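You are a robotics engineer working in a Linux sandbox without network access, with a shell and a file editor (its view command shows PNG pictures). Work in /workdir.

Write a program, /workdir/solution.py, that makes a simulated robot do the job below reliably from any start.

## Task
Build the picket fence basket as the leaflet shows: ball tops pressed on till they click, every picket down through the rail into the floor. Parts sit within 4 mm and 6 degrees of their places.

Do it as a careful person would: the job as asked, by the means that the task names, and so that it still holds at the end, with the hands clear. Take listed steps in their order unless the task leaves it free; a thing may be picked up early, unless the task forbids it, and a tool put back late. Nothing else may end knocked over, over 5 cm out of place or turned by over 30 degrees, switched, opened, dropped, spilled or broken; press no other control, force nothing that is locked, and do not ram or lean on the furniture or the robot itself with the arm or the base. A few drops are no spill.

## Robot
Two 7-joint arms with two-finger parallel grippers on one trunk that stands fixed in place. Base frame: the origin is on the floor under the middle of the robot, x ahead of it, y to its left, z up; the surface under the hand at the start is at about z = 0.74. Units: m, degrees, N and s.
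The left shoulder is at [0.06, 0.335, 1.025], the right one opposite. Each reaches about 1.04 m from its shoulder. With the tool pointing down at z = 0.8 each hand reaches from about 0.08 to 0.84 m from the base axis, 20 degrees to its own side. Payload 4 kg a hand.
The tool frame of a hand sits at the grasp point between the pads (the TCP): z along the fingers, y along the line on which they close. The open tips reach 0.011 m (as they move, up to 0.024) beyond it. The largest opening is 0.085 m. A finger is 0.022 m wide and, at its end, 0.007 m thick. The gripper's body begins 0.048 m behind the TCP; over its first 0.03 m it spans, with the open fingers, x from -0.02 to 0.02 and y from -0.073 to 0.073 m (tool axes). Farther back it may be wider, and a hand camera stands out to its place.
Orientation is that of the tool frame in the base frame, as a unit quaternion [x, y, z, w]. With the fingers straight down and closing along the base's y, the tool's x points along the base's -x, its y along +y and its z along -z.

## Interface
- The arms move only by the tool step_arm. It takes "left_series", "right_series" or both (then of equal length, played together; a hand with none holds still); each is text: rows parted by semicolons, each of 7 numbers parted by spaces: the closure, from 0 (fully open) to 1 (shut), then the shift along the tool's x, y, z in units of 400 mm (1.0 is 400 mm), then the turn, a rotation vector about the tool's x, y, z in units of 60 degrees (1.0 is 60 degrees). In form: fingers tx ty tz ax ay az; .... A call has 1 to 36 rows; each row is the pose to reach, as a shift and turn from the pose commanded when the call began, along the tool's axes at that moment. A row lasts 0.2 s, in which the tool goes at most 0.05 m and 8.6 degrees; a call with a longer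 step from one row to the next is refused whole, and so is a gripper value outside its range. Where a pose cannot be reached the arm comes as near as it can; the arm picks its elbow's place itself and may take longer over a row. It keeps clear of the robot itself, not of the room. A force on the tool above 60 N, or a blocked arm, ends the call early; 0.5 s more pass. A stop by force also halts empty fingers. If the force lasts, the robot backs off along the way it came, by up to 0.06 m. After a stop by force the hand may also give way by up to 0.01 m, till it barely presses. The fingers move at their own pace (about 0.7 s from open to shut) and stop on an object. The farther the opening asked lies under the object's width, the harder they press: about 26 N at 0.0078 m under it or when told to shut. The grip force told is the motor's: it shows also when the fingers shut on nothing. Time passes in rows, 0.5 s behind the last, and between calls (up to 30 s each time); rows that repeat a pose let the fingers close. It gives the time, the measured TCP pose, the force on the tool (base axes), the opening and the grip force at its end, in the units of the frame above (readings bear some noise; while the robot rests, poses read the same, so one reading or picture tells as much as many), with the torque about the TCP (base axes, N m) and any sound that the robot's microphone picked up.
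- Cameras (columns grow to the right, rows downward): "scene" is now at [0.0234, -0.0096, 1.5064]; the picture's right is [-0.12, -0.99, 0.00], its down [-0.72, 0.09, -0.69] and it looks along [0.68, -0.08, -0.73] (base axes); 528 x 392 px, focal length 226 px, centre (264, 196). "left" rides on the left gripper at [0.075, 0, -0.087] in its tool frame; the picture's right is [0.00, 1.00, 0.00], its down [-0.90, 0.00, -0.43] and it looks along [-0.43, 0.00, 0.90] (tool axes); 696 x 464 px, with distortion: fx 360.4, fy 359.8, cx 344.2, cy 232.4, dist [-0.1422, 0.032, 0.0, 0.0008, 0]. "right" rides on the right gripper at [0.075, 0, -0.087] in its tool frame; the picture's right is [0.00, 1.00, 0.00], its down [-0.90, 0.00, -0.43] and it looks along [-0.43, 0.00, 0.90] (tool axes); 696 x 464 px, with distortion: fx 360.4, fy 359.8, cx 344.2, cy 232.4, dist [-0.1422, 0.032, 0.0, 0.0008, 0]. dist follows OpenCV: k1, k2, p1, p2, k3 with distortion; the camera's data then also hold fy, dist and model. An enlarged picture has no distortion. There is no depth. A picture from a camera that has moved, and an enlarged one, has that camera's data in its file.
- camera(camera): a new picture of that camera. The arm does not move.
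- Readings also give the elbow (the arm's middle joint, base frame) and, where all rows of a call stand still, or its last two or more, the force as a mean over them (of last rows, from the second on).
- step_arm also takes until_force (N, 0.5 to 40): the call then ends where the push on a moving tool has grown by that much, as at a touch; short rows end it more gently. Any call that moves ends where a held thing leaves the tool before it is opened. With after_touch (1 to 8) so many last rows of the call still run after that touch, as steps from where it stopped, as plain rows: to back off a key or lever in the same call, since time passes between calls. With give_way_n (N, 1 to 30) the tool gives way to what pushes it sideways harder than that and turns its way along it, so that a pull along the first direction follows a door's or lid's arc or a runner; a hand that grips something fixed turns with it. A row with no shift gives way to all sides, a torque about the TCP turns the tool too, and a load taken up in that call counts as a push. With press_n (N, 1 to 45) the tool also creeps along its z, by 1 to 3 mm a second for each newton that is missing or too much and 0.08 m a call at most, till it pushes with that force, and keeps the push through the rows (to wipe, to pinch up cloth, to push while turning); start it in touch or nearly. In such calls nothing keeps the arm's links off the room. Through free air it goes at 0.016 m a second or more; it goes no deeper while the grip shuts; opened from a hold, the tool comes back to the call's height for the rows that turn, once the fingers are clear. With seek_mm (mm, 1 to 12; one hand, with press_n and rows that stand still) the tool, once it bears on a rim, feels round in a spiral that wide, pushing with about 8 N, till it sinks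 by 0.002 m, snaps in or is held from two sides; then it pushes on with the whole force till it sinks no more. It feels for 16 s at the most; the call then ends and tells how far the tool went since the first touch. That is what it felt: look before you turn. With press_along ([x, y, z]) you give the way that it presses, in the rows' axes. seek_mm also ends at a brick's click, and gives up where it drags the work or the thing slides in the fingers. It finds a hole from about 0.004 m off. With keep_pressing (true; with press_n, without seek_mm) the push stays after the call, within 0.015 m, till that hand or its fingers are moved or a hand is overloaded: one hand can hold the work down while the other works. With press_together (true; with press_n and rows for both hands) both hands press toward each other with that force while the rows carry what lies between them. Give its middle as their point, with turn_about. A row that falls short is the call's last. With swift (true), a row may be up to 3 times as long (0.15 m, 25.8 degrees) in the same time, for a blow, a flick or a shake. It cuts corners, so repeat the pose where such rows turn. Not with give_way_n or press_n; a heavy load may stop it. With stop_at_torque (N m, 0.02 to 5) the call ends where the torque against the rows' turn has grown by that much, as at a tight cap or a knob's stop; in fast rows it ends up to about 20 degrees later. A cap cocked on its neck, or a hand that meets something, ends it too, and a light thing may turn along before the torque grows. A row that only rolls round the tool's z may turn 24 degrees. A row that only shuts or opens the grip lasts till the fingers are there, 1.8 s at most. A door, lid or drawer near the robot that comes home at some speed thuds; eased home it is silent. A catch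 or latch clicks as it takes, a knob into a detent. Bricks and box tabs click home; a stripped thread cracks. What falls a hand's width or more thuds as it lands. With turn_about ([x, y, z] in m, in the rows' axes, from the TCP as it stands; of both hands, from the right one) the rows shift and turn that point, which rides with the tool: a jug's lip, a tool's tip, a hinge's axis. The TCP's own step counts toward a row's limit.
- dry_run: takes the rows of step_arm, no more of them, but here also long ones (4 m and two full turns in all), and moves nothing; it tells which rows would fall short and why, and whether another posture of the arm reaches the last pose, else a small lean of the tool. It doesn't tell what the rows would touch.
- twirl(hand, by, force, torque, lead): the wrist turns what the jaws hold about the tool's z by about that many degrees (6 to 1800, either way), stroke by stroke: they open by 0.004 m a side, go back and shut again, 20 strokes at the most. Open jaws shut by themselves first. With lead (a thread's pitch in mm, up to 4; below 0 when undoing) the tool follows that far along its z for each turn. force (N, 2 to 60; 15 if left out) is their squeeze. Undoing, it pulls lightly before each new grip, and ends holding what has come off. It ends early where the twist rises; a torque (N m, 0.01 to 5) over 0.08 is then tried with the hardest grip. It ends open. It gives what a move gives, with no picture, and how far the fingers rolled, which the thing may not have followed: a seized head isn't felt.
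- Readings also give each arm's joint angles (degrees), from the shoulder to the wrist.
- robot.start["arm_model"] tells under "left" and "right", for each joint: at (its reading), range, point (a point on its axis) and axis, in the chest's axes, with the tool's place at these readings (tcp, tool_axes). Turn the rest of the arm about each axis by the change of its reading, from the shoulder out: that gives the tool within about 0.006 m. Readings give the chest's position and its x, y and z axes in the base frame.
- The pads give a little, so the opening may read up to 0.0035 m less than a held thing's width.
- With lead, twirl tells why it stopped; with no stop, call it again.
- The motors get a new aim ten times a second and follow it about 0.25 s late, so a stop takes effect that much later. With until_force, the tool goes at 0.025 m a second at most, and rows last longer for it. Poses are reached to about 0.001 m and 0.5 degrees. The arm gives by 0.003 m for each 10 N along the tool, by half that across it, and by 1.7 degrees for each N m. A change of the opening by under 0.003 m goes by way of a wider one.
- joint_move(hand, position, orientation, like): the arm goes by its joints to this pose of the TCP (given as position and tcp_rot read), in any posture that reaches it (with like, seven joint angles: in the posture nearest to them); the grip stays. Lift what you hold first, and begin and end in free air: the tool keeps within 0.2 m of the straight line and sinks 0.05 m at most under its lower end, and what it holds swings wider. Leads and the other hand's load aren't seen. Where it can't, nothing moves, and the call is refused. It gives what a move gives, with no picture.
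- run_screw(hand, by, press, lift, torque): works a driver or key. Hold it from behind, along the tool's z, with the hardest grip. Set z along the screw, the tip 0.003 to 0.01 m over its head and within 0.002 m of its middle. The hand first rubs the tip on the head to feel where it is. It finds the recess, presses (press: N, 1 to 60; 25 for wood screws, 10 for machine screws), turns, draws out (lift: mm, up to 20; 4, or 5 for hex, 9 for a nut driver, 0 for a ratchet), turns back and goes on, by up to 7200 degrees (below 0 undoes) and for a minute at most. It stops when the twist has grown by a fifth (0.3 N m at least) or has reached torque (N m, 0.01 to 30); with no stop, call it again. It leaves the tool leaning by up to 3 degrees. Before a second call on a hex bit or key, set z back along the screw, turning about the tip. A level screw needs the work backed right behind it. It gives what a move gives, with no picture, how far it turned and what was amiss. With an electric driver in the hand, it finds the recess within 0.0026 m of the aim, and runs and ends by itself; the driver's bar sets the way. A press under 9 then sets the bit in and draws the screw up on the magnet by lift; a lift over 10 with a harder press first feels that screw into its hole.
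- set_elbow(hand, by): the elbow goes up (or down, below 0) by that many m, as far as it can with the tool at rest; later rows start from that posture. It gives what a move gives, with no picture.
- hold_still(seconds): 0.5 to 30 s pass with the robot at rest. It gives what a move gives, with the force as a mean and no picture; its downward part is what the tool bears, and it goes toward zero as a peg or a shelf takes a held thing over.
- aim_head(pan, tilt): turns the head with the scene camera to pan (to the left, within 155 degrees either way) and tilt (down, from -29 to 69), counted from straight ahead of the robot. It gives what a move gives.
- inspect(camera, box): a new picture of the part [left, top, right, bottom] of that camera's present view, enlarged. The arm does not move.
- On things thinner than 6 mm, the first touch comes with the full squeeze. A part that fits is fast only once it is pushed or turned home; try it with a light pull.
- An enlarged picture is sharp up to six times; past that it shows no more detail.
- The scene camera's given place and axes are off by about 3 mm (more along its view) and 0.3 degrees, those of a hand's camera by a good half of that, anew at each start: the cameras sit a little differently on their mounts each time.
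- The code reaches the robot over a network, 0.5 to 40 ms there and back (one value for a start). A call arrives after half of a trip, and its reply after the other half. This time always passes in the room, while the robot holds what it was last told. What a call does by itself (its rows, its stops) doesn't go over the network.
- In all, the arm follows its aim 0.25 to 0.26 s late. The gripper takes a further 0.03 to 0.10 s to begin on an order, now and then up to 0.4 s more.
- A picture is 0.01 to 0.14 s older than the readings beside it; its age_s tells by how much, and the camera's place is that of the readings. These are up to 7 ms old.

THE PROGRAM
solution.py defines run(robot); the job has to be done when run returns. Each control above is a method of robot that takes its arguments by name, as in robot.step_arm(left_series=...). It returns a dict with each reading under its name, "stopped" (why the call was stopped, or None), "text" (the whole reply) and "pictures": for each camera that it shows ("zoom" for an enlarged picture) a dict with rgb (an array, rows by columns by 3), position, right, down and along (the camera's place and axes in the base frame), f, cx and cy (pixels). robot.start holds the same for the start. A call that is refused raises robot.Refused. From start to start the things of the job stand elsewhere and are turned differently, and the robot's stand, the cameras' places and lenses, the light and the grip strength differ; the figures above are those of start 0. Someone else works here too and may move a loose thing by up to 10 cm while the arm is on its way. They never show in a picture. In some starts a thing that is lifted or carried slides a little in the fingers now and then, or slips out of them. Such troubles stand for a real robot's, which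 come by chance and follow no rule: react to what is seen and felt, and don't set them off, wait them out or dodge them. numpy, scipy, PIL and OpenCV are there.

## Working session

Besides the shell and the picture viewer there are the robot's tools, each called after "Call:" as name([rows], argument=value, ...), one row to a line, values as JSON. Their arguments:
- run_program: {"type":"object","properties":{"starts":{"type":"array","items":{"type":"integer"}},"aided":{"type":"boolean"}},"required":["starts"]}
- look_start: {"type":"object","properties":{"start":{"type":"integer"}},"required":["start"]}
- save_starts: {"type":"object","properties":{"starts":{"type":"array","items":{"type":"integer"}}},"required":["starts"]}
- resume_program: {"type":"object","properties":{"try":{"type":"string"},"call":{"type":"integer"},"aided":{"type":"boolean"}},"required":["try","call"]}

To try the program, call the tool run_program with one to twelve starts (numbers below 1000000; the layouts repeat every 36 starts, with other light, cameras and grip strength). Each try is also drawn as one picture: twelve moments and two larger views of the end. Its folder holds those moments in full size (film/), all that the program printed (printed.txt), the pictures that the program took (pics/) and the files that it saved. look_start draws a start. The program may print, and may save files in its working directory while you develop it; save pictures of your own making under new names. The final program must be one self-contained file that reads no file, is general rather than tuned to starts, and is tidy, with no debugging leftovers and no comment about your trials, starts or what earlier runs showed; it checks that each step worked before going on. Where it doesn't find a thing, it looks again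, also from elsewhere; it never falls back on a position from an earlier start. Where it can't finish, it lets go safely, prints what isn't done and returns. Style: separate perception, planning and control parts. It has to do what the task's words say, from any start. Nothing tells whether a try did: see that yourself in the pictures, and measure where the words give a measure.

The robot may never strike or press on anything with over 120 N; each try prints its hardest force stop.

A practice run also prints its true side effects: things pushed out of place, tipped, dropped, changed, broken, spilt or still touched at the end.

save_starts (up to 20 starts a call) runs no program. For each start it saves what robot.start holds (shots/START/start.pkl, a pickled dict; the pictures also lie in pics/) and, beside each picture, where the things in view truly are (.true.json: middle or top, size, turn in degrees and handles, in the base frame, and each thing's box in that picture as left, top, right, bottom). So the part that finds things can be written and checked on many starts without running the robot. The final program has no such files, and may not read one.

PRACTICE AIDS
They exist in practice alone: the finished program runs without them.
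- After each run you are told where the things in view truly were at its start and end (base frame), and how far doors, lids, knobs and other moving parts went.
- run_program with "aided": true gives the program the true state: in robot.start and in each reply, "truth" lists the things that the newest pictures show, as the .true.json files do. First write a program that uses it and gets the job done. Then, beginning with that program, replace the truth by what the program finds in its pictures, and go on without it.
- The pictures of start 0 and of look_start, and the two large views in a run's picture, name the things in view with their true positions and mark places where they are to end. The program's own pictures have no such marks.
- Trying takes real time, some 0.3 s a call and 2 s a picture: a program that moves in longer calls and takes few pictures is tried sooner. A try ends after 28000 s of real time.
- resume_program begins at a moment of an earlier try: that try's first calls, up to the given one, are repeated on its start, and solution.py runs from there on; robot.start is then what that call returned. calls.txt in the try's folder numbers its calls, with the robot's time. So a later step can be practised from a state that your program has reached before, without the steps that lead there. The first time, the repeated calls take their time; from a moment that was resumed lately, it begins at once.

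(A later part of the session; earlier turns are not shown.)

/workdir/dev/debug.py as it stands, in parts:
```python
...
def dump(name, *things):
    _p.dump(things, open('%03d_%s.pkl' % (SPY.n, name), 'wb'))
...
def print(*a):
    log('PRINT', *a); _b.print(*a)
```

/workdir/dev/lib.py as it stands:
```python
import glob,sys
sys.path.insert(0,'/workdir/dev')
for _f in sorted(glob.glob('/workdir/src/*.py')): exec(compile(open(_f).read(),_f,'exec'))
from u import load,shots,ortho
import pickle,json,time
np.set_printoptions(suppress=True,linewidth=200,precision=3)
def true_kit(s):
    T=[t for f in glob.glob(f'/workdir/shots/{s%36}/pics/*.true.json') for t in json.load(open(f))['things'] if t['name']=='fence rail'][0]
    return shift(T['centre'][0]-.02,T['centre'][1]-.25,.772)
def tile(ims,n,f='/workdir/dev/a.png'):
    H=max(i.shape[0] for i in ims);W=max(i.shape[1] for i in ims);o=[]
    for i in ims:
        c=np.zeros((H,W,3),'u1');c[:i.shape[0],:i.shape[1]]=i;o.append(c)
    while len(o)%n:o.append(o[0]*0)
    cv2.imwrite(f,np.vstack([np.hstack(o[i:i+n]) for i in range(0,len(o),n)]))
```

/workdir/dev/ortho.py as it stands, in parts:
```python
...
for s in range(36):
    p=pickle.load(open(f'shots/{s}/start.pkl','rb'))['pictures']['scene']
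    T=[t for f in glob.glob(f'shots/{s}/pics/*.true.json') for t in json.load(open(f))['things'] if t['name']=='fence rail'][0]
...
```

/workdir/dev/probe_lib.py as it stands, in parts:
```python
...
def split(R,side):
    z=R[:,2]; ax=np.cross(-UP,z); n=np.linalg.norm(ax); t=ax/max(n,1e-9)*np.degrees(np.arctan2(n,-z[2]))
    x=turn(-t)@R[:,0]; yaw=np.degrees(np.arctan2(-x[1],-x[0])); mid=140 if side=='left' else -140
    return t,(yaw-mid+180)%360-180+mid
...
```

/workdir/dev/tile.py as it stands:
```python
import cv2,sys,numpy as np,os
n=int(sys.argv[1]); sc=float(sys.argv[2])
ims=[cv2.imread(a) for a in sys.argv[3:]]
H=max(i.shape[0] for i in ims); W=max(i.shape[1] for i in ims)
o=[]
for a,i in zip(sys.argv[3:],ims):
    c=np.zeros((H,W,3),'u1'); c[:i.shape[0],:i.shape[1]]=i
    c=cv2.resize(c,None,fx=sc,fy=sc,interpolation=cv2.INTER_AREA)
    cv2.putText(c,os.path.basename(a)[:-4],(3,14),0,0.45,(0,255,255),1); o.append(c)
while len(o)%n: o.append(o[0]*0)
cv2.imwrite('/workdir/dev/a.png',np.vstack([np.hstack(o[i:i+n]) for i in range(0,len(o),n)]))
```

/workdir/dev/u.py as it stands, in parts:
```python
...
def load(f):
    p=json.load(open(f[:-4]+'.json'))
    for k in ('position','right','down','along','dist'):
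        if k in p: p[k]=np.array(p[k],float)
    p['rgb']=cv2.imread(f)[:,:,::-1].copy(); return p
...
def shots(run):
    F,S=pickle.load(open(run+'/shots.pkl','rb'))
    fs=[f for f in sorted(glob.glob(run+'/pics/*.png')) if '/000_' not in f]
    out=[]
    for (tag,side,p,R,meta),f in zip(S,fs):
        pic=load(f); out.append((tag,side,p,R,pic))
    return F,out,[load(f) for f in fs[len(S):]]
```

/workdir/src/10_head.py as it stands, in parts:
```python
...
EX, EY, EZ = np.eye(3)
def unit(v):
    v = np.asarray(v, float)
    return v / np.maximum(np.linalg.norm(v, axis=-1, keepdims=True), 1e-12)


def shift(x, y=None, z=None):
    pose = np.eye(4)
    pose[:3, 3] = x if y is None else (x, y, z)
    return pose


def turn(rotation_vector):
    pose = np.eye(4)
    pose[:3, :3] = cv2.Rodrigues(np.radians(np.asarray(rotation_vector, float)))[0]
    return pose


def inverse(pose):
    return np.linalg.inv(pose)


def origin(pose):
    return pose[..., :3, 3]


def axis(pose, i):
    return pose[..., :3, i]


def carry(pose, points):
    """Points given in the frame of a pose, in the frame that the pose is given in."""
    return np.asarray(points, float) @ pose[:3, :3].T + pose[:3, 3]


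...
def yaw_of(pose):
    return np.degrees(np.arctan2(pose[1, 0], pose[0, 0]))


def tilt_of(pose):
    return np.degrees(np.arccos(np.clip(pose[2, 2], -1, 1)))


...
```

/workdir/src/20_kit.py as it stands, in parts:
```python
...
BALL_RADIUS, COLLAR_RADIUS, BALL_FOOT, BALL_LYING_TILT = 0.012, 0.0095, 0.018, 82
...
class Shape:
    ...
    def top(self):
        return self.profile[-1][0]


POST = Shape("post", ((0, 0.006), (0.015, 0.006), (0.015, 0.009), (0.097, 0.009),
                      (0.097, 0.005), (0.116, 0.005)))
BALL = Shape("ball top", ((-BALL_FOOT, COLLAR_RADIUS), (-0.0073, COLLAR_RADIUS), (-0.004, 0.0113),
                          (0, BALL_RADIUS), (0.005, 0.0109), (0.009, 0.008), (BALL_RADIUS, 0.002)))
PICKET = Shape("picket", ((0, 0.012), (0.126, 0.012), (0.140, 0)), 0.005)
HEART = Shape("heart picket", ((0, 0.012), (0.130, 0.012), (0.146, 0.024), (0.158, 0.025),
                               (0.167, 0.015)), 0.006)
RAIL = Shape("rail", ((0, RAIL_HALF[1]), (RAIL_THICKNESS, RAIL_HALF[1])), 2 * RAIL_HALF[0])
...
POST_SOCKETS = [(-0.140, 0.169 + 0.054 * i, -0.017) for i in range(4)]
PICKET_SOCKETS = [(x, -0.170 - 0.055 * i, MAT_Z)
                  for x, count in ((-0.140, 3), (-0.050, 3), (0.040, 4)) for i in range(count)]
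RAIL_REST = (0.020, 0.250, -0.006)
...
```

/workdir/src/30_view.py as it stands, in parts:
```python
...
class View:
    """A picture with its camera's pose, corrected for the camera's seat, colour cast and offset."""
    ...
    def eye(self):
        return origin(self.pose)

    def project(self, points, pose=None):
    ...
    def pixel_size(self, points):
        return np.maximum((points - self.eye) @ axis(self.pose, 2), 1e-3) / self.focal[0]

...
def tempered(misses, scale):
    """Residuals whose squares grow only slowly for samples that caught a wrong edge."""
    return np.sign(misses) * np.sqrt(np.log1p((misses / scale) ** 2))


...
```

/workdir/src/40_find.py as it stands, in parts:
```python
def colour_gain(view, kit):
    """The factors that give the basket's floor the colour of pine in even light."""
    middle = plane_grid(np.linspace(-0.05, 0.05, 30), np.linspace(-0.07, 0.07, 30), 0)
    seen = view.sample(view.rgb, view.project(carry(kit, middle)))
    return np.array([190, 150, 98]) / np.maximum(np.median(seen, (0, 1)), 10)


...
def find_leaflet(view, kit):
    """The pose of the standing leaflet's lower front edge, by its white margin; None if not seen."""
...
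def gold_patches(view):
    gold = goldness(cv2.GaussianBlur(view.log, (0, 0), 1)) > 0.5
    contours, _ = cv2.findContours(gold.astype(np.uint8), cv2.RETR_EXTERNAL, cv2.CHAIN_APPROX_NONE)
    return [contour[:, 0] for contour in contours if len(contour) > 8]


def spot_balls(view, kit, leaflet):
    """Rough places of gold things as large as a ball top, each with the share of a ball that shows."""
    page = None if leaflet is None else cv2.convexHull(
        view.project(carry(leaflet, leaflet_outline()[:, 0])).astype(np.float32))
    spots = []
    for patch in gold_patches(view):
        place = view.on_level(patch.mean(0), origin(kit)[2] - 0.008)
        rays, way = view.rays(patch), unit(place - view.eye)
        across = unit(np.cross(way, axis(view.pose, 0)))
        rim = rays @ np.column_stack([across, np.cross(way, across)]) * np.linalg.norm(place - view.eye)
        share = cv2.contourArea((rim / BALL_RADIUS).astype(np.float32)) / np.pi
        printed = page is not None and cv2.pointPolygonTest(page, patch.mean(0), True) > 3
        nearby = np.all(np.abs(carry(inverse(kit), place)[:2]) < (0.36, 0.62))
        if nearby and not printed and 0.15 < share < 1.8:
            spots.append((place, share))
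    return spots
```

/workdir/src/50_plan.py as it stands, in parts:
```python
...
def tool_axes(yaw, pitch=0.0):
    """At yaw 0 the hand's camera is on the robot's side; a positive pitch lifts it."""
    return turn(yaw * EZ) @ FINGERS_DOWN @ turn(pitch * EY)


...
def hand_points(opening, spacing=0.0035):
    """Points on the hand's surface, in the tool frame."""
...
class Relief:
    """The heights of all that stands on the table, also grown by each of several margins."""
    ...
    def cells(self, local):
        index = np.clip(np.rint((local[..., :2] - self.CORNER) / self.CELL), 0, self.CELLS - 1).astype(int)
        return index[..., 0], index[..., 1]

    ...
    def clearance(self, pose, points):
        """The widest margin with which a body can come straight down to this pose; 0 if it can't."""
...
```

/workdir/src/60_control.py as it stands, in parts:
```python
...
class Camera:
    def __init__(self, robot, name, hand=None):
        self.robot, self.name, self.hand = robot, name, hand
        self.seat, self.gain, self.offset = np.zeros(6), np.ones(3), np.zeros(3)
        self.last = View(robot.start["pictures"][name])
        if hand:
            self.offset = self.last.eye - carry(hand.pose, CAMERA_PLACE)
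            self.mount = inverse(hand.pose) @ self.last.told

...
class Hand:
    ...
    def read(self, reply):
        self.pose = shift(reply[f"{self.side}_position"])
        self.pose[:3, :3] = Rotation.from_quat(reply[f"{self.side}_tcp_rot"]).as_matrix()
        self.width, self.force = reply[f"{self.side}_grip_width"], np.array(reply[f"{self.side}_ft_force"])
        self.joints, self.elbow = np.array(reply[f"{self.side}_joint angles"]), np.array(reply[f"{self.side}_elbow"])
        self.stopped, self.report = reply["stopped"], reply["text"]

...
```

Call:
run_program(starts=[9,12], aided=true)

```text
start 9: the program ran to its end; ended at 69 s after 41 calls; force stops 0; side effects: none; picture: runs/010_start9/film.png
truly, at the start (base frame, m): fence rail middle [0.62, 0.33, 0.77], turned -90.0 degrees; fence post middle [0.46, 0.411, 0.813], turned -90.0 degrees; fence post middle [0.46, 0.357, 0.813], turned -90.0 degrees; fence post middle [0.46, 0.303, 0.813], turned -90.0 degrees; fence post middle [0.46, 0.249, 0.813], turned -90.0 degrees; fence picket middle [0.552, -0.145, 0.822], turned -90.0 degrees; heart picket middle [0.641, -0.145, 0.836], turned -90.0 degrees; fence picket middle [0.462, -0.09, 0.822], turned -90.0 degrees; fence picket middle [0.552, -0.09, 0.822], turned -90.0 degrees; fence picket middle [0.642, -0.09, 0.822], turned -90.0 degrees; fence picket middle [0.642, -0.255, 0.822], turned -90.0 degrees; fence picket middle [0.462, -0.2, 0.822], turned -90.0 degrees; fence picket middle [0.552, -0.2, 0.822], turned -90.0 degrees; fence picket middle [0.642, -0.2, 0.822], turned -90.0 degrees; fence picket middle [0.462, -0.145, 0.822], turned -90.0 degrees; ball top middle [0.424, 0.481, 0.755], turned -96.0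 degrees
truly, at the end (base frame, m): fence rail middle [0.62, 0.33, 0.77], turned -90.0 degrees; fence post middle [0.46, 0.411, 0.813], turned -90.0 degrees; fence post middle [0.46, 0.357, 0.813], turned -90.0 degrees; fence post middle [0.46, 0.303, 0.813], turned -90.0 degrees; fence post middle [0.46, 0.249, 0.813], turned -90.0 degrees; fence picket middle [0.552, -0.145, 0.822], turned -90.0 degrees; heart picket middle [0.641, -0.145, 0.836], turned -90.0 degrees; fence picket middle [0.462, -0.09, 0.822], turned -90.0 degrees; fence picket middle [0.552, -0.09, 0.822], turned -90.0 degrees; fence picket middle [0.642, -0.09, 0.822], turned -90.0 degrees; fence picket middle [0.642, -0.255, 0.822], turned -90.0 degrees; fence picket middle [0.462, -0.2, 0.822], turned -90.0 degrees; fence picket middle [0.552, -0.2, 0.822], turned -90.0 degrees; fence picket middle [0.642, -0.2, 0.822], turned -90.0 degrees; fence picket middle [0.462, -0.145, 0.822], turned -90.0 degrees; ball top middle [0.424, 0.481, 0.755], turned -96.0 degrees

start 12: the program ran to its end; ended at 74 s after 40 calls; force stops 0; side effects: none; picture: runs/010_start12/film.png
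truly, at the start (base frame, m): fence rail middle [0.57, 0.33, 0.77], turned -90.0 degrees; fence post middle [0.41, 0.411, 0.813], turned -90.0 degrees; fence post middle [0.41, 0.357, 0.813], turned -90.0 degrees; fence post middle [0.41, 0.303, 0.813], turned -90.0 degrees; fence post middle [0.41, 0.249, 0.813], turned -90.0 degrees; fence picket middle [0.502, -0.145, 0.822], turned -90.0 degrees; heart picket middle [0.591, -0.145, 0.836], turned -90.0 degrees; fence picket middle [0.412, -0.09, 0.822], turned -90.0 degrees; fence picket middle [0.502, -0.09, 0.822], turned -90.0 degrees; fence picket middle [0.592, -0.09, 0.822], turned -90.0 degrees; fence picket middle [0.592, -0.255, 0.822], turned -90.0 degrees; fence picket middle [0.412, -0.2, 0.822], turned -90.0 degrees; fence picket middle [0.502, -0.2, 0.822], turned -90.0 degrees; fence picket middle [0.592, -0.2, 0.822], turned -90.0 degrees; fence picket middle [0.412, -0.145, 0.822], turned -90.0 degrees; ball top middle [0.356, 0.243, 0.767], turned 122.0 degrees
truly, at the end (base frame, m): fence rail middle [0.57, 0.33, 0.77], turned -90.0 degrees; fence post middle [0.41, 0.411, 0.813], turned -90.0 degrees; fence post middle [0.41, 0.357, 0.813], turned -90.0 degrees; fence post middle [0.41, 0.303, 0.813], turned -90.0 degrees; fence post middle [0.41, 0.249, 0.813], turned -90.0 degrees; fence picket middle [0.502, -0.145, 0.822], turned -90.0 degrees; heart picket middle [0.591, -0.145, 0.836], turned -90.0 degrees; fence picket middle [0.412, -0.09, 0.822], turned -90.0 degrees; fence picket middle [0.502, -0.09, 0.822], turned -90.0 degrees; fence picket middle [0.592, -0.09, 0.822], turned -90.0 degrees; fence picket middle [0.592, -0.255, 0.822], turned -90.0 degrees; fence picket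 middle [0.412, -0.2, 0.822], turned -90.0 degrees; fence picket middle [0.502, -0.2, 0.822], turned -90.0 degrees; fence picket middle [0.592, -0.2, 0.822], turned -90.0 degrees; fence picket middle [0.412, -0.145, 0.822], turned -90.0 degrees; ball top middle [0.356, 0.243, 0.767], turned 122.0 degrees
```

```bash
cd /workdir && cut -c1-210 runs/010_start9/log.txt | grep -v "camera\|inspect"; grep "group\|ball\|swivel\|j1" runs/010_start12/log.txt | cut -c1-200
```

```text
  #1 1s/1s l s1 [ 468.7  416.4 1052.1] F [-0.4, 0.3, -0.4] w85.2 q [  28   20   58   89  -18   80 -150]  
  #2 11s/6s l j1 [ 419.7  450.3 1079.8] F [-0.3, 0.7, -0.2] w85.2 q [-68  23 -72  88  22  85  46]  
model [-73.  22. -78.  90.  21.  85.  44.] 29.814518576802502 [-0.3  0.3 -0.2] [-0.5  0.9 -0.1]
  #3 17s/10s r j1 [ 419.9 -450.  1080.2] F [-0.3, -1.0, -0.8] w85.2 q [-69  23 -73  88  22  85  46]  
model [-73.  21. -78.  91.  21.  85.  44.] 30.78579892002509 [-0.1  0.   0.2] [ 0.2 -0.4 -0.2]
  #4 aim_head {'pan': 0, 'tilt': 55}
  #10 22s/18s l s15 [585.9  83.  968.3] F [-0.2, -0.3, 0.9] w85.2 q [  6  47 -44  61  31  83 -34]  
   swivel 35 model [  8.  45. -40.  62.  28.  82. -33.] err [ 0.1 -1.9 -0.4] 
share 0.6291208791208791 [1.1153 1.0971 1.0862]
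  #12 26s/22s l s13 [594.6  94.7 968.2] F [-0.5, 0.2, 0.0] w85.2 q [  1  52 -57  60  41  87  32]  
   swivel 46 model [  7.  45. -40.  61.  28.  82.  39.] err [-0.2 -0.2 -0.5] 
  #14 29s/26s l s13 [609.8  87.5 968.6] F [-0.3, -0.2, -0.4] w85.2 q [  1  58 -69  54  52  94 100]  
   swivel 59 model [  9.  48. -39.  56.  27.  84. 110.] err [-0.3 -0.3 -0.1] 
  #16 32s/31s l s13 [501.2 395.2 993.8] F [-0.5, -0.5, 0.8] w85.2 q [-49  39 -72  88  38  80  64]  
   swivel 44 model [-45.  30. -58.  91.  26.  74.  73.] err [-1.2 -0.2 -1.2] 
  #18 34s/35s l s9 [ 420.2  450.  1079.7] F [0.0, 0.6, 0.1] w85.2 q [-69  22 -72  88  21  84  46]  
   swivel 29 model [-73.  21. -78.  91.  21.  85.  44.] err [ 0.2  0.  -0.3] 
  #19 38s/39s r s19 [582.8  77.7 967.7] F [0.9, -1.3, -0.3] w85.2 q [ 30  60 -40  29  34  96 -38]  
   swivel 40 model [ 31.  58. -33.  30.  28.  96. -37.] err [-0.1 -0.2 -1. ] 
share 0.4945054945054945 [0.9371 0.9468 0.9568]
  #21 42s/44s r s13 [592.7  34.4 962.9] F [-0.1, 0.2, -0.2] w85.2 q [ 11  55 -58  53  40  80  27]  
   swivel 49 model [ 16.  49. -38.  55.  22.  75.  34.] err [ 0.5  1.2 -0.2] 
  #23 45s/47s r s13 [583.   91.3 968.2] F [0.1, -0.7, -0.4] w85.2 q [ 30  61 -57  35  58  96  92]  
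   swivel 53 model [ 34.  56. -34.  36.  38.  91.  97.] err [-0.6  0.3 -0. ] 
  #25 48s/51s r s12 [ 506.5 -214.6  994.7] F [0.1, -0.1, 0.7] w85.2 q [-22  36 -62  85  32  78  47]  
   swivel 37 model [-19.  31. -55.  87.  26.  75.  51.] err [ 1.1 -0.8 -0.3] 
  #27 50s/54s r s6 [ 596.1 -213.5  995. ] F [-1.3, -0.3, -0.4] w85.2 q [-14  46 -58  66  38  86  53]  
   swivel 43 model [ -9.  40. -44.  68.  27.  82.  59.] err [0.7 0.4 0. ] 
  #29 52s/58s r s12 [ 421.8 -449.2 1081.8] F [-0.4, 0.1, 0.1] w85.2 q [-65  19 -64  88  17  84  50]  
   swivel 24 model [-73.  22. -78.  90.  21.  85.  44.] err [1.8 0.8 1.8] 
kit [600.   79.7 771.7] 0.02894902945165096 {'scene': 1, 'left': 3, 'right': 3} {'scene': array([ 0.0007, -0.0009, -0.0002, -0.094 ,  0.1081,  0.2657]), 'left': array([-0.0003, -0.0022,  0.0015,  0.1092, -0.008
group [-210.4   91.7   -8. ] [1.01 1.17 1.01 0.92]
group [-87.4 350.7  -8. ] [1.05 0.99 0.96 0.82]
group [-177.7  395.7   -8. ] [1.08 0.92 0.27]
group [-200.1  -23.3   -8. ] [1.03 0.94]
group [-206.5 -127.6   -8. ] [1.32 0.26]
group [-66.4 -33.4  -8. ] [0.39 0.23]
group [-20.5  93.5  -8. ] [0.24 0.23]
group [23.3 93.5 -8. ] [0.23 0.21]
group [ 71.1 -84.8  -8. ] [0.18 0.18]
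group [ 71.  -40.4  -8. ] [0.23]
group [-59.5   3.1  -8. ] [0.21]
group [70.2  3.3 -8. ] [0.2]
group [-59.7  45.9  -8. ] [0.2]
group [70.1 46.5 -8. ] [0.18]
group [69.  92.7 -8. ] [0.15]
  #32 56s/62s l s10 [389.9 246.7 976.6] F [0.1, 0.2, -0.3] w85.2 q [-41  26 -76 109  28  67  45]  
   swivel 32 model [-43.  24. -78. 110.  25.  67.  45.] err [ 0.3  0.4 -0.1] 
ball [389.6 171.3 763.7] [([0.424, 0.481, 0.755], 0, -96.0)]
  #34 59s/66s l s11 [512.4 505.4 974.9] F [-0.3, -0.1, 0.3] w85.2 q [-57  44 -69  83  41  81  78]  
   swivel 47 model [-51.  34. -51.  85.  27.  74.  87.] err [-0.   0.1 -1.8] 
ball [512.4 430.3 763.7] [([0.424, 0.481, 0.755], 0, -96.0)]
  #36 60s/68s l s6 [422.4 549.2 977.2] F [0.3, 0.9, 0.0] w85.2 q [-75  40 -75  94  39  77  84]  
   swivel 45 model [-71.  29. -61.  97.  27.  70.  94.] err [ 0.2 -1.1  0.5] 
ball [422.2 475.3 763.7] [([0.424, 0.481, 0.755], 0, -96.0)]
  #38 64s/72s l s15 [397.9 130.3 977.2] F [0.3, -0.5, 0.3] w85.2 q [-14  30 -67 100  29  70  30]  
   swivel 32 model [-14.  27. -66. 101.  26.  69.  31.] err [-2.  -1.   0.5] 
ball [399.9  56.3 763.7] [([0.424, 0.481, 0.755], 0, -96.0)]
  #40 67s/76s l s13 [ 418.9  449.  1080.5] F [0.0, 0.0, -0.9] w85.2 q [-67  21 -68  88  19  84  48]  
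   swivel 25 model [-73.  21. -78.  90.  21.  85.  44.] err [-1.1 -1.   0.5] 
  #41 68s/76s r s4 [ 421.8 -448.9 1081.7] F [0.7, 0.0, 0.4] w85.2 q [-65  19 -64  88  17  84  50]  
   swivel 24 model [-73.  22. -78.  90.  21.  85.  44.] err [1.8 1.1 1.7] 
  #1 10s/6s l j1 [ 419.8  449.9 1079.8] F [0.2, -0.1, -0.4] w85.6 q [-68  22 -72  88  22  85  46]  
  #2 15s/9s r j1 [ 420.  -450.1 1079.9] F [-0.6, 0.9, 0.3] w85.3 q [-69  23 -72  88  22  85  46]  
   swivel 32 model [  3.  39. -46.  76.  28.  76. -39.] err [-1.   1.  -1.7] 
   swivel 47 model [  2.  40. -45.  74.  28.  77.  34.] err [0.  0.4 0.3] 
   swivel 60 model [  4.  42. -43.  69.  28.  79. 105.] err [ 0.1 -0.4  0. ] 
   swivel 47 model [-57.  26. -67.  99.  25.  72.  73.] err [-0.8 -1.1  0.4] 
   swivel 34 model [-75.  21. -78.  90.  21.  85.  46.] err [-1.8  0.6  0.9] 
   swivel 37 model [ 29.  52. -36.  46.  28.  89. -44.] err [-1.4 -0.5  0.3] 
   swivel 46 model [ 27.  52. -36.  45.  28.  89.  28.] err [ 0.6 -0.4  0.1] 
   swivel 56 model [ 29.  55. -35.  37.  28.  93. 100.] err [-0.2  0.3  0. ] 
   swivel 35 model [-26.  28. -63.  95.  26.  73.  47.] err [ 1.4 -0.5  0.9] 
   swivel 40 model [-14.  35. -49.  78.  26.  78.  55.] err [ 2.4 -2.   0.6] 
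   swivel 22 model [-74.  21. -78.  91.  21.  85.  44.] err [-3.3 -0.4 -0.6] 
group [ 189.7 -172.1   -8. ] [1.01 1.04 1.15 1.2  1.17 1.11 1.15]
group [-222.5   91.9   -8. ] [1.02 1.03 0.87 0.87]
group [ -59.3 -359.    -8. ] [1.05 0.85 0.84 0.82 0.19]
group [-198.2  163.6   -8. ] [1.07 0.91 0.91]
group [-19.8  91.3  -8. ] [0.2 0.2]
group [23.2 91.  -8. ] [0.18 0.15]
group [67.4  1.8 -8. ] [0.23]
group [ 67.3 -42.1  -8. ] [0.16]
   swivel 52 model [-36.  24. -76. 109.  26.  67. 100.] err [ 0.   0.2 -1.8] 
ball [327.5 170.9 764.3] [([0.356, 0.243, 0.767], 0, 122.0)]
   swivel 58 model [-47.  25. -75. 108.  26.  67. 113.] err [-2.4  0.4 -0.4] 
ball [351.7 242.7 764.3] [([0.356, 0.243, 0.767], 0, 122.0)]
   swivel 35 model [-74.  21. -78.  91.  21.  85.  45.] err [-1.5 -0.8  0.1] 
   swivel 37 model [  9.  55. -34.  36.  28.  94.   1.] err [-0.3  2.8 -0.7] 
ball [740.3 -92.3 764.3] [([0.356, 0.243, 0.767], 0, 122.0)]
   swivel 21 model [-49.  25. -72. 106.  26.  67.  -2.] err [-0.3  0.6 -2.7] 
ball [ 491.7 -279.6  764.3] [([0.356, 0.243, 0.767], 0, 122.0)]
   swivel 27 model [-72.  22. -77.  90.  21.  85.  44.] err [-1.1 -2.1 -1.5] 
```

```bash
cd /workdir && python dev/tile.py 4 0.7 runs/010_start9/pics/{007,008,009,013,015,017,022,026,028,031,033,035,037,039}_*.png
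```

```text
[ WARN:0@0.039] global loadsave.cpp:275 findDecoder imread_('runs/010_start9/pics/015_*.png'): can't open/read file: check file path/integrity
[ WARN:0@0.039] global loadsave.cpp:275 findDecoder imread_('runs/010_start9/pics/017_*.png'): can't open/read file: check file path/integrity
[ WARN:0@0.039] global loadsave.cpp:275 findDecoder imread_('runs/010_start9/pics/022_*.png'): can't open/read file: check file path/integrity
[ WARN:0@0.039] global loadsave.cpp:275 findDecoder imread_('runs/010_start9/pics/026_*.png'): can't open/read file: check file path/integrity
[ WARN:0@0.039] global loadsave.cpp:275 findDecoder imread_('runs/010_start9/pics/028_*.png'): can't open/read file: check file path/integrity
[ WARN:0@0.039] global loadsave.cpp:275 findDecoder imread_('runs/010_start9/pics/031_*.png'): can't open/read file: check file path/integrity
[ WARN:0@0.039] global loadsave.cpp:275 findDecoder imread_('runs/010_start9/pics/033_*.png'): can't open/read file: check file path/integrity
[ WARN:0@0.039] global loadsave.cpp:275 findDecoder imread_('runs/010_start9/pics/035_*.png'): can't open/read file: check file path/integrity
[ WARN:0@0.044] global loadsave.cpp:275 findDecoder imread_('runs/010_start9/pics/039_*.png'): can't open/read file: check file path/integrity
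Traceback (most recent call last):
  File "/workdir/dev/tile.py", line 4, in <module>
    H=max(i.shape[0] for i in ims); W=max(i.shape[1] for i in ims)
  File "/workdir/dev/tile.py", line 4, in <genexpr>
    H=max(i.shape[0] for i in ims); W=max(i.shape[1] for i in ims)
          ^^^^^^^
AttributeError: 'NoneType' object has no attribute 'shape'
```

View /workdir/dev/a.png

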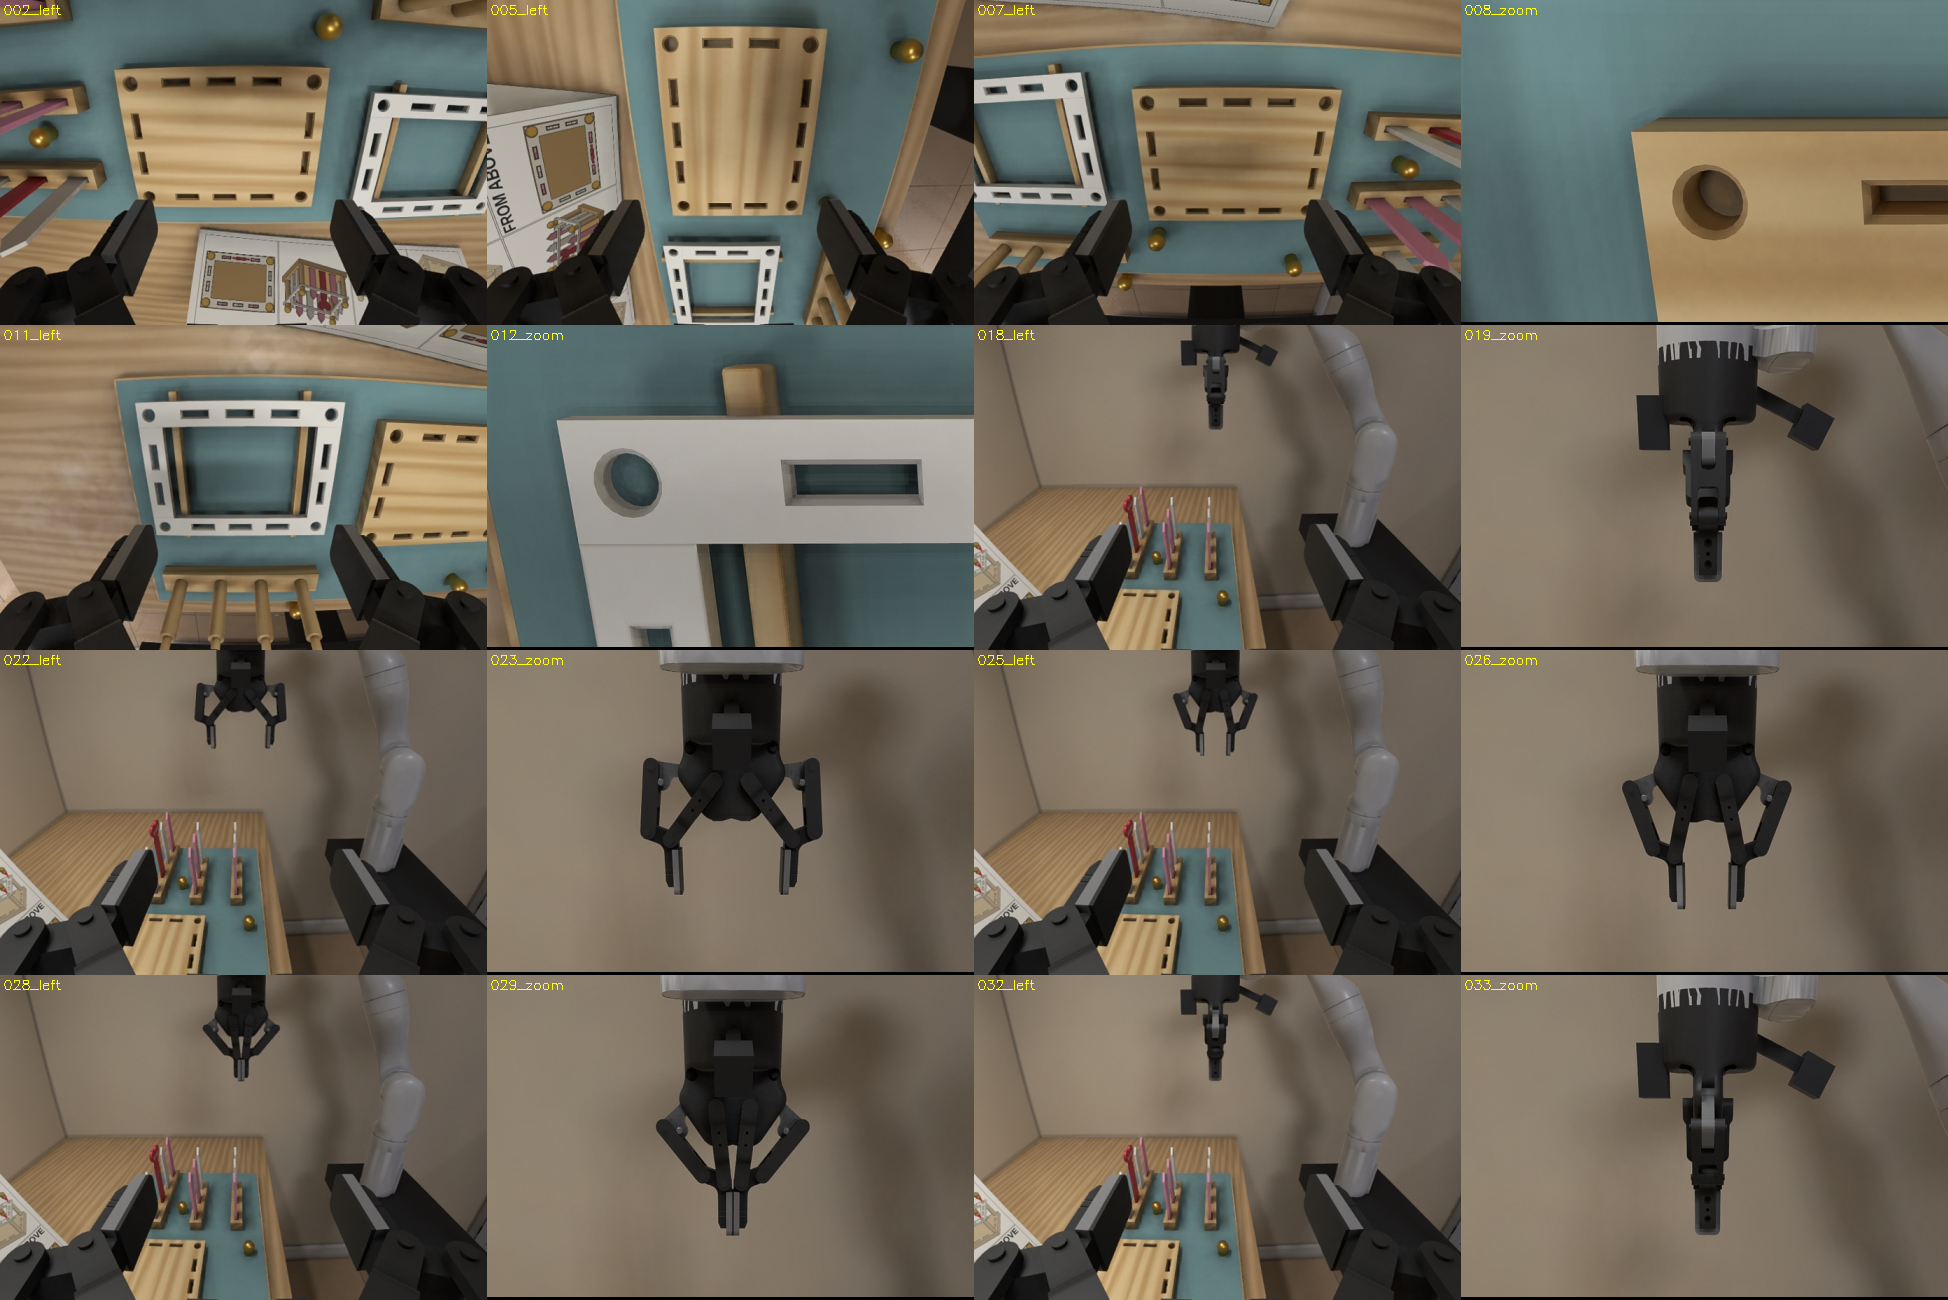

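```bash
cd /workdir && rm dev/a.png; ls runs/010_start9/pics | grep png | tr '\n' ' '; head -12 runs/010_start9/calls.txt; python dev/tile.py 5 0.5 $(ls runs/010_start9/pics/*.png | tail -n +6)
```

```text
000_left.png 000_right.png 000_scene.png 007_scene.png 008_zoom.png 009_zoom.png 010_zoom.png 011_zoom.png 013_left.png 016_left.png 018_left.png 021_left.png 025_right.png 027_right.png 030_right.png 032_right.png 034_right.png 037_scene.png 038_zoom.png 040_zoom.png 043_zoom.png 045_zoom.png 048_zoom.png 1 0.8 s step_arm
2 11.2 s joint_move
3 16.9 s joint_move
4 17.9 s aim_head
5 17.9 s camera
6 18.8 s inspect
7 18.8 s inspect
8 18.8 s inspect
9 18.8 s inspect
10 22.3 s step_arm
11 22.3 s camera
12 25.5 s step_arm
```

View /workdir/dev/a.png

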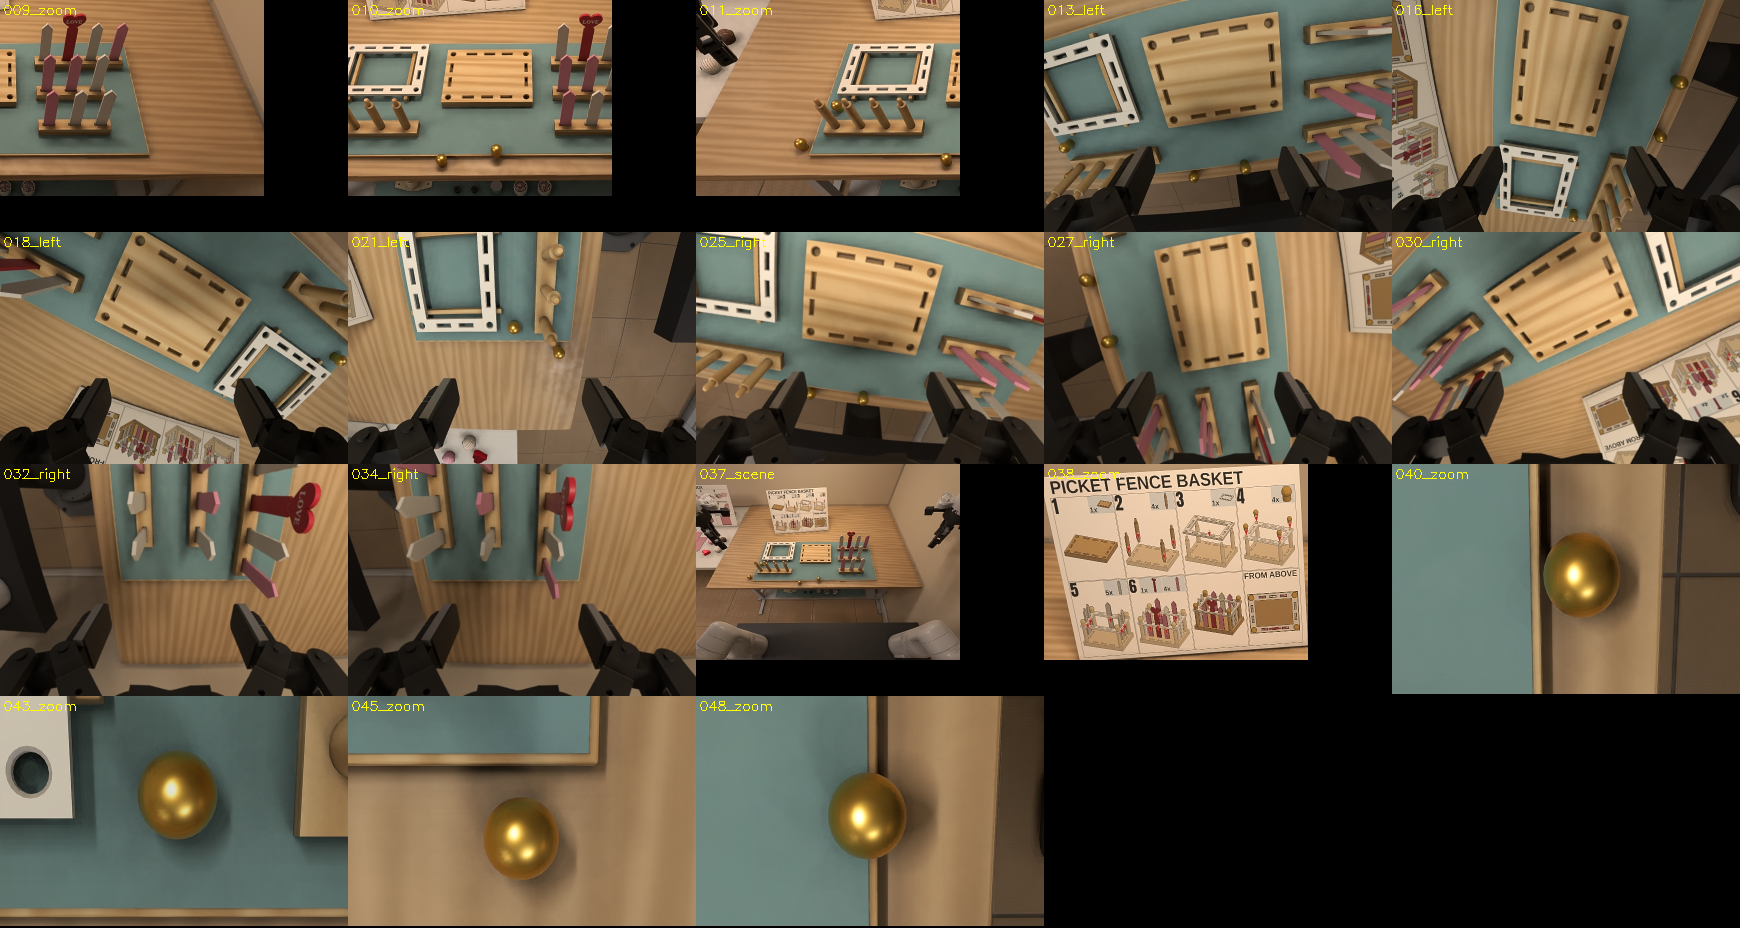

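```bash
cd /workdir && python - <<'E'
s=open('src/40_find.py').read()
s=s.replace('''        share = cv2.contourArea((rim / BALL_RADIUS).astype(np.float32)) / np.pi
''','''        rim = (rim / BALL_RADIUS).astype(np.float32)
        share, radius = cv2.contourArea(rim) / np.pi, cv2.minEnclosingCircle(rim)[1]
''').replace("0.15 < share < 1.8:","0.2 < share < 1.8 and 0.7 < radius < 1.6 and share > 0.35 * radius ** 2:")
open('src/40_find.py','w').write(s)
E
cat > dev/cmap.py <<'E'
exec(open('dev/lib.py').read())
import os
if not os.path.exists('dev/balls.pkl'):
  B={}
  for s in range(36):
    st=pickle.load(open(f'shots/{s}/start.pkl','rb')); kit=true_kit(s); sp=[]
    L=find_leaflet(View(st['pictures']['scene']),kit)
    for c in ('scene','left','right'):
        v=View(st['pictures'][c]); v=View(st['pictures'][c],gain=np.clip(colour_gain(v,kit),.6,1.5)); sp+=spot_balls(v,kit,L)
    G=[]
    for p,sh in sorted(sp,key=lambda s:-s[1]):
        if all(np.linalg.norm(p-q)>.025 for q in G) and sh>.35: G.append(p)
    B[s]=(L,[carry(inverse(kit),p) for p in G]); print(s,L is not None,[tuple(np.round(p[:2]*1000).astype(int).tolist()) for p in B[s][1]])
  pickle.dump(B,open('dev/balls.pkl','wb'))
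B=pickle.load(open('dev/balls.pkl','rb'))
kit=np.eye(4)
parts=[(POST,shift(p)) for p in POST_SOCKETS]+[(HEART if i==7 else PICKET,shift(p)@turn((0,1.5,0))) for i,p in enumerate(PICKET_SOCKETS)]+[(RAIL,shift(RAIL_REST))]
rel=Relief(kit,None,parts); pts=hand_points(.036)
xs=np.arange(-.24,.14,.005); ys=np.arange(-.42,-.08,.0075)
def one(x):
    row=[]
    for y in ys:
        z=rel.heights[rel.cells(np.array([x,y]))]
        if rel.grown[4][rel.cells(np.array([x,y]))]>-.01: row.append(-1); continue
        best=0
        for p in (0,10,-10,20,-20,35,-35,50):
            for yaw in range(0,360,15):
                best=max(best,rel.clearance(shift(x,y,z+.018)@tool_axes(yaw,p)@shift(0,0,-.018),pts))
                if best>=.007: break
            if best>=.007: break
        row.append(best)
    return row
import multiprocessing as mp
M=np.array(mp.Pool(2).map(one,xs))
im=np.zeros((800,720,3),'u1')
col={-1:(90,90,90),0:(0,0,255),.001:(0,120,255),.002:(0,220,255),.004:(150,255,150)}
for i,x in enumerate(xs):
    for j,y in enumerate(ys):
        u,v=int((-.07-y)*2000),int((.15-x)*2000); cv2.rectangle(im,(u-7,v-5),(u+8,v+5),col.get(M[i,j],(0,140,0)),-1)
for s in B:
    for p in B[s][1]:
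        u,v=int((-.07-p[1])*2000),int((.15-p[0])*2000); cv2.circle(im,(u,v),4,(255,255,255),-1); cv2.putText(im,str(s),(u+4,v),0,.45,(255,0,0),2)
cv2.imwrite('dev/a.png',im)
E
time python dev/cmap.py
```

```text
0 True [(-113, 103), (-221, 158), (-164, -91), (-6, -207)]
1 True [(-184, -141), (-177, 108), (-111, -164), (-178, 59)]
2 True [(130, -14), (-143, 415), (-119, 129), (-179, -301)]
3 True [(181, -272), (-219, -173), (-216, 231), (-226, 370)]
4 True [(117, -73), (0, -169), (-221, -220)]
5 True [(-178, 91), (-173, -322), (-143, -111), (-57, 46), (-59, 3)]
6 True [(-71, -429), (-198, 43), (-195, 275), (-162, -58)]
7 True [(-131, 436), (-148, -359), (-191, 111), (-145, -111)]
8 True [(118, -3), (-213, -250), (-124, 108), (-221, 171)]
9 True [(-210, 95), (-183, 397), (-82, 345), (-198, -26)]
10 True [(112, -234), (-217, -4), (-141, -49), (-211, -148)]
11 True [(-112, -215), (-214, 346), (82, -160), (-217, -264), (-59, -2)]
12 True [(190, -165), (-197, 169), (-223, 90), (-58, -356)]
13 True [(115, -156), (-227, -254), (-131, -98), (-108, 12)]
14 True [(-92, 236), (-132, -24), (-214, -79), (-235, 371)]
15 True [(122, -15), (-13, -160), (-90, 201)]
16 True [(-135, 141), (82, -163), (-105, -325), (-87, 295)]
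17 True [(-176, 408), (81, -134), (2, -261), (-138, 81)]
18 True [(120, -117), (-227, -113)]
19 True [(-106, -124)]
20 True [(-222, -89), (-176, -138), (-135, 73), (-100, -239)]
21 True [(160, -108), (-186, -199), (96, -140), (-114, 80)]
22 True [(-9, -167)]
23 True [(-178, 237), (-185, 187), (9, -225), (-165, 116)]
24 True [(113, -130), (-20, -222), (-123, -69), (-213, -253)]
25 True [(-223, 179), (-220, -180), (-174, 34), (-193, -89)]
26 True [(-225, -297), (-209, -45), (-87, -268), (-196, 130)]
27 True [(195, -82), (118, -128), (-213, -296)]
28 True [(192, -144), (-193, 35), (-202, -331), (-190, -102), (-64, 43)]
29 True [(-106, 448), (-191, -135), (-218, 73), (-193, -18)]
30 True [(-182, 267), (-227, 153), (119, 0), (6, -339)]
31 True [(-225, 271), (192, -61), (6, -178), (78, -143)]
32 True [(-197, 54), (-223, 212), (-227, 19), (85, -172)]
33 True [(128, -60), (-195, -74), (-10, -156), (-5, -359)]
34 True [(-232, -274), (-127, 130)]
35 True [(-218, -153), (-178, -18), (-177, -301), (-187, 316)]
real	0m55.674s
user	1m35.081s
sys	0m0.832s
```

View /workdir/dev/a.png

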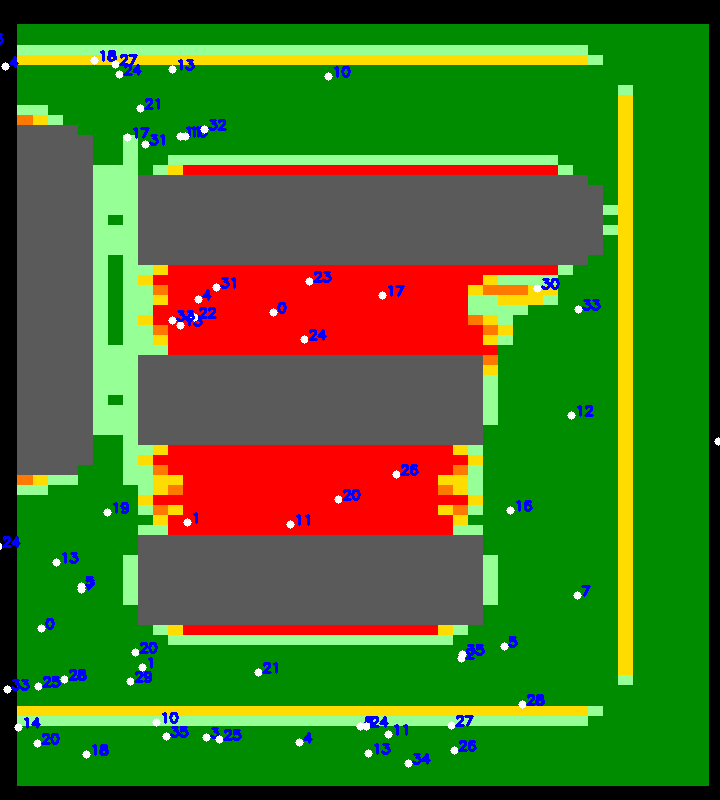

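```bash
cd /workdir && cat >> src/40_find.py <<'E'
def ball_misses(pose, eyes, rays):
    """How far rays pass outside a ball top."""
    way = origin(pose) - eyes
    offsets = rays * np.sum(way * rays, 1, keepdims=True) - way
    first = unit(offsets)[:, None]
    angles = np.radians(np.arange(-90, 91, 5))[:, None]
    normals = np.cos(angles) * first + np.sin(angles) * np.cross(rays[:, None], first)
    rise = normals @ axis(pose, 2)
    collar = np.maximum(rise * BALL.profile[0][0], rise * BALL.profile[1][0]) + COLLAR_RADIUS * np.sqrt(1.000001 - rise ** 2)
    distance = np.linalg.norm(offsets, axis=1)
    return np.minimum(distance - BALL_RADIUS, np.max(distance[:, None] * np.cos(angles.T) - collar, 1))


def ball_rim(views, near):
    """Eyes and rays along the rim of the gold patch that lies nearest to a place in each view."""
    rims = []
    for view in views:
        pixel, radius = view.project(near), BALL_RADIUS / view.pixel_size(near)
        patches = [patch for patch in gold_patches(view) if cv2.contourArea(patch) > radius ** 2]
        if patches:
            patch = min(patches, key=lambda patch: np.linalg.norm(patch.mean(0) - pixel))
            rays = view.rays(patch[np.linspace(0, len(patch) - 1, 90).astype(int)])
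            rims.append(np.stack([np.broadcast_to(view.eye, rays.shape), rays]))
    return rims


def measure_ball(views, near):
    """The pose of a standing or lying ball top near a place; None if none shows there."""
    rims = ball_rim(views, near)
    if not rims:
        return None
    eyes, rays = np.concatenate(rims, 1)
    middle = rims[0][1].mean(0)
    centre = eyes[0] + middle * (near[2] - eyes[0, 2]) / middle[2]
    fits = []
    for tilt, heading in [(0, 0)] + [(BALL_LYING_TILT, heading) for heading in range(0, 360, 45)]:
        def pose_of(state):
            return shift(centre + state[:3] * 0.02) @ turn((heading + state[3] * 90) * EZ) @ turn(tilt * EY)

        state = np.zeros(4)
        for scale in (0.003, 0.0004):
            state = least_squares(lambda trial: np.concatenate(
                [tempered(ball_misses(pose_of(trial), eyes, rays), scale), trial]), state, method="lm").x
        share = np.mean(np.abs(ball_misses(pose_of(state), eyes, rays)) < 0.0007)
        fits.append((share - (0.06 if tilt else 0), pose_of(state)))
    share, pose = max(fits, key=lambda fit: fit[0])
    return pose if share > 0.45 else None


E
cat >> dev/lib.py <<'E'
def runpics(run):
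    "call number -> picture file"
    calls=[int(l.split()[0]) for l in open(run+'/calls.txt') if l.split()[-1] in('camera','inspect')]
    fs=sorted([f for f in glob.glob(run+'/pics/*.png') if '/000_' not in f],key=lambda f:int(f.split('/')[-1].split('_')[0]))
    return dict(zip(calls,fs))
def draw(v,pts,col=(0,255,0),im=None):
    if im is None: im=np.clip(v.rgb[:,:,::-1],0,255).astype('u1').copy()
    for u in v.project(pts):
        if abs(u).max()<5000: cv2.circle(im,(int(u[0]*16),int(u[1]*16)),14,col,-1,cv2.LINE_AA,4)
    return im
def mm(v): return np.round(np.asarray(v)*1000,1)
E
python - <<'E'
exec(open('dev/lib.py').read())
for s in (9,12):
    run=f'runs/010_start{s}'; P=runpics(run); kit,L,C,out=pickle.load(open(glob.glob(run+'/*survey.pkl')[0],'rb'))
    for n,side,p,T in out:
        v=View(load(P[n]),*C[side]); t=time.time(); b=measure_ball([v],p); print(s,mm(origin(b)),tilt_of(b),time.time()-t,T[0]['centre'])
for s,k in ((7,11),(29,10),(29,11),(31,3),(31,4)):
    F,S,rest=shots(f'runs/009_start{s}'); kit=true_kit(s); side=S[k][1]; g=colour_gain(View(S[1 if side=='right' else 7][4]),kit); v=View(S[k][4],gain=g)
    for p,sh in spot_balls(v,kit,None):
        b=measure_ball([v],p); print(s,mm(p),sh,None if b is None else (mm(origin(b)),tilt_of(b),yaw_of(b)))
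E
```

```text
9 [386.8 167.2 744.4] 0.0 0.3388490676879883 [0.424, 0.481, 0.755]
9 [513.  423.5 748.8] 0.0 0.28855228424072266 [0.424, 0.481, 0.755]
9 [424.1 481.  745.8] 0.0 0.2730095386505127 [0.424, 0.481, 0.755]
9 [402.9  54.8 751.6] 0.0 0.3014953136444092 [0.424, 0.481, 0.755]
12 [328.3 173.4 746.2] 0.0 0.3286435604095459 [0.356, 0.243, 0.767]
12 [356.3 242.3 754.4] 0.0 0.2821204662322998 [0.356, 0.243, 0.767]
12 [746.8 -98.  745.9] 82.0 0.7437634468078613 [0.356, 0.243, 0.767]
12 [ 490.1 -275.7  750.3] 0.0 0.3073561191558838 [0.356, 0.243, 0.767]
7 [374.1 472.2 764. ] 1.1201153118656024 (array([376.1, 474.5, 734.7]), np.float64(82.0), np.float64(-162.5584843551995))
7 [310.6 133.6 764. ] 0.6328756074253177 None
29 [388.7 480.9 764. ] 1.080822268172793 (array([402.8, 496. , 730.1]), np.float64(82.0), np.float64(-85.55105725279655))
29 [307.6  11.  764. ] 1.0779288548635741 (array([313.7, -16. , 735.8]), np.float64(82.0), np.float64(-82.37553569198133))
29 [279.8 113.6 764. ] 0.9404643367382426 (array([282.9,  97.2, 734.3]), np.float64(0.0), np.float64(0.0))
29 [391.1 487.4 764. ] 1.0219034968588299 (array([399. , 486.4, 730.6]), np.float64(82.0), np.float64(-85.26749365183946))
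31 [ 554.  -244.9  764. ] 0.7684649556779257 (array([ 554.6, -259.9,  710.6]), np.float64(0.0), np.float64(0.0))
31 [ 627.6 -209.7  764. ] 0.7720406002251502 (array([ 637.9, -218.4,  715.4]), np.float64(0.0), np.float64(0.0))
31 [ 748.4 -124.4  764. ] 1.099439764257317 (array([ 761. , -122.5,  732.2]), np.float64(82.0), np.float64(179.9837467962619))
31 [ 629.  -207.3  764. ] 0.6467207485411001 None
31 [ 554.1 -244.5  764. ] 0.8872804478867251 (array([ 583.5, -234.4,  730.2]), np.float64(82.0), np.float64(7.832235204622256))
```

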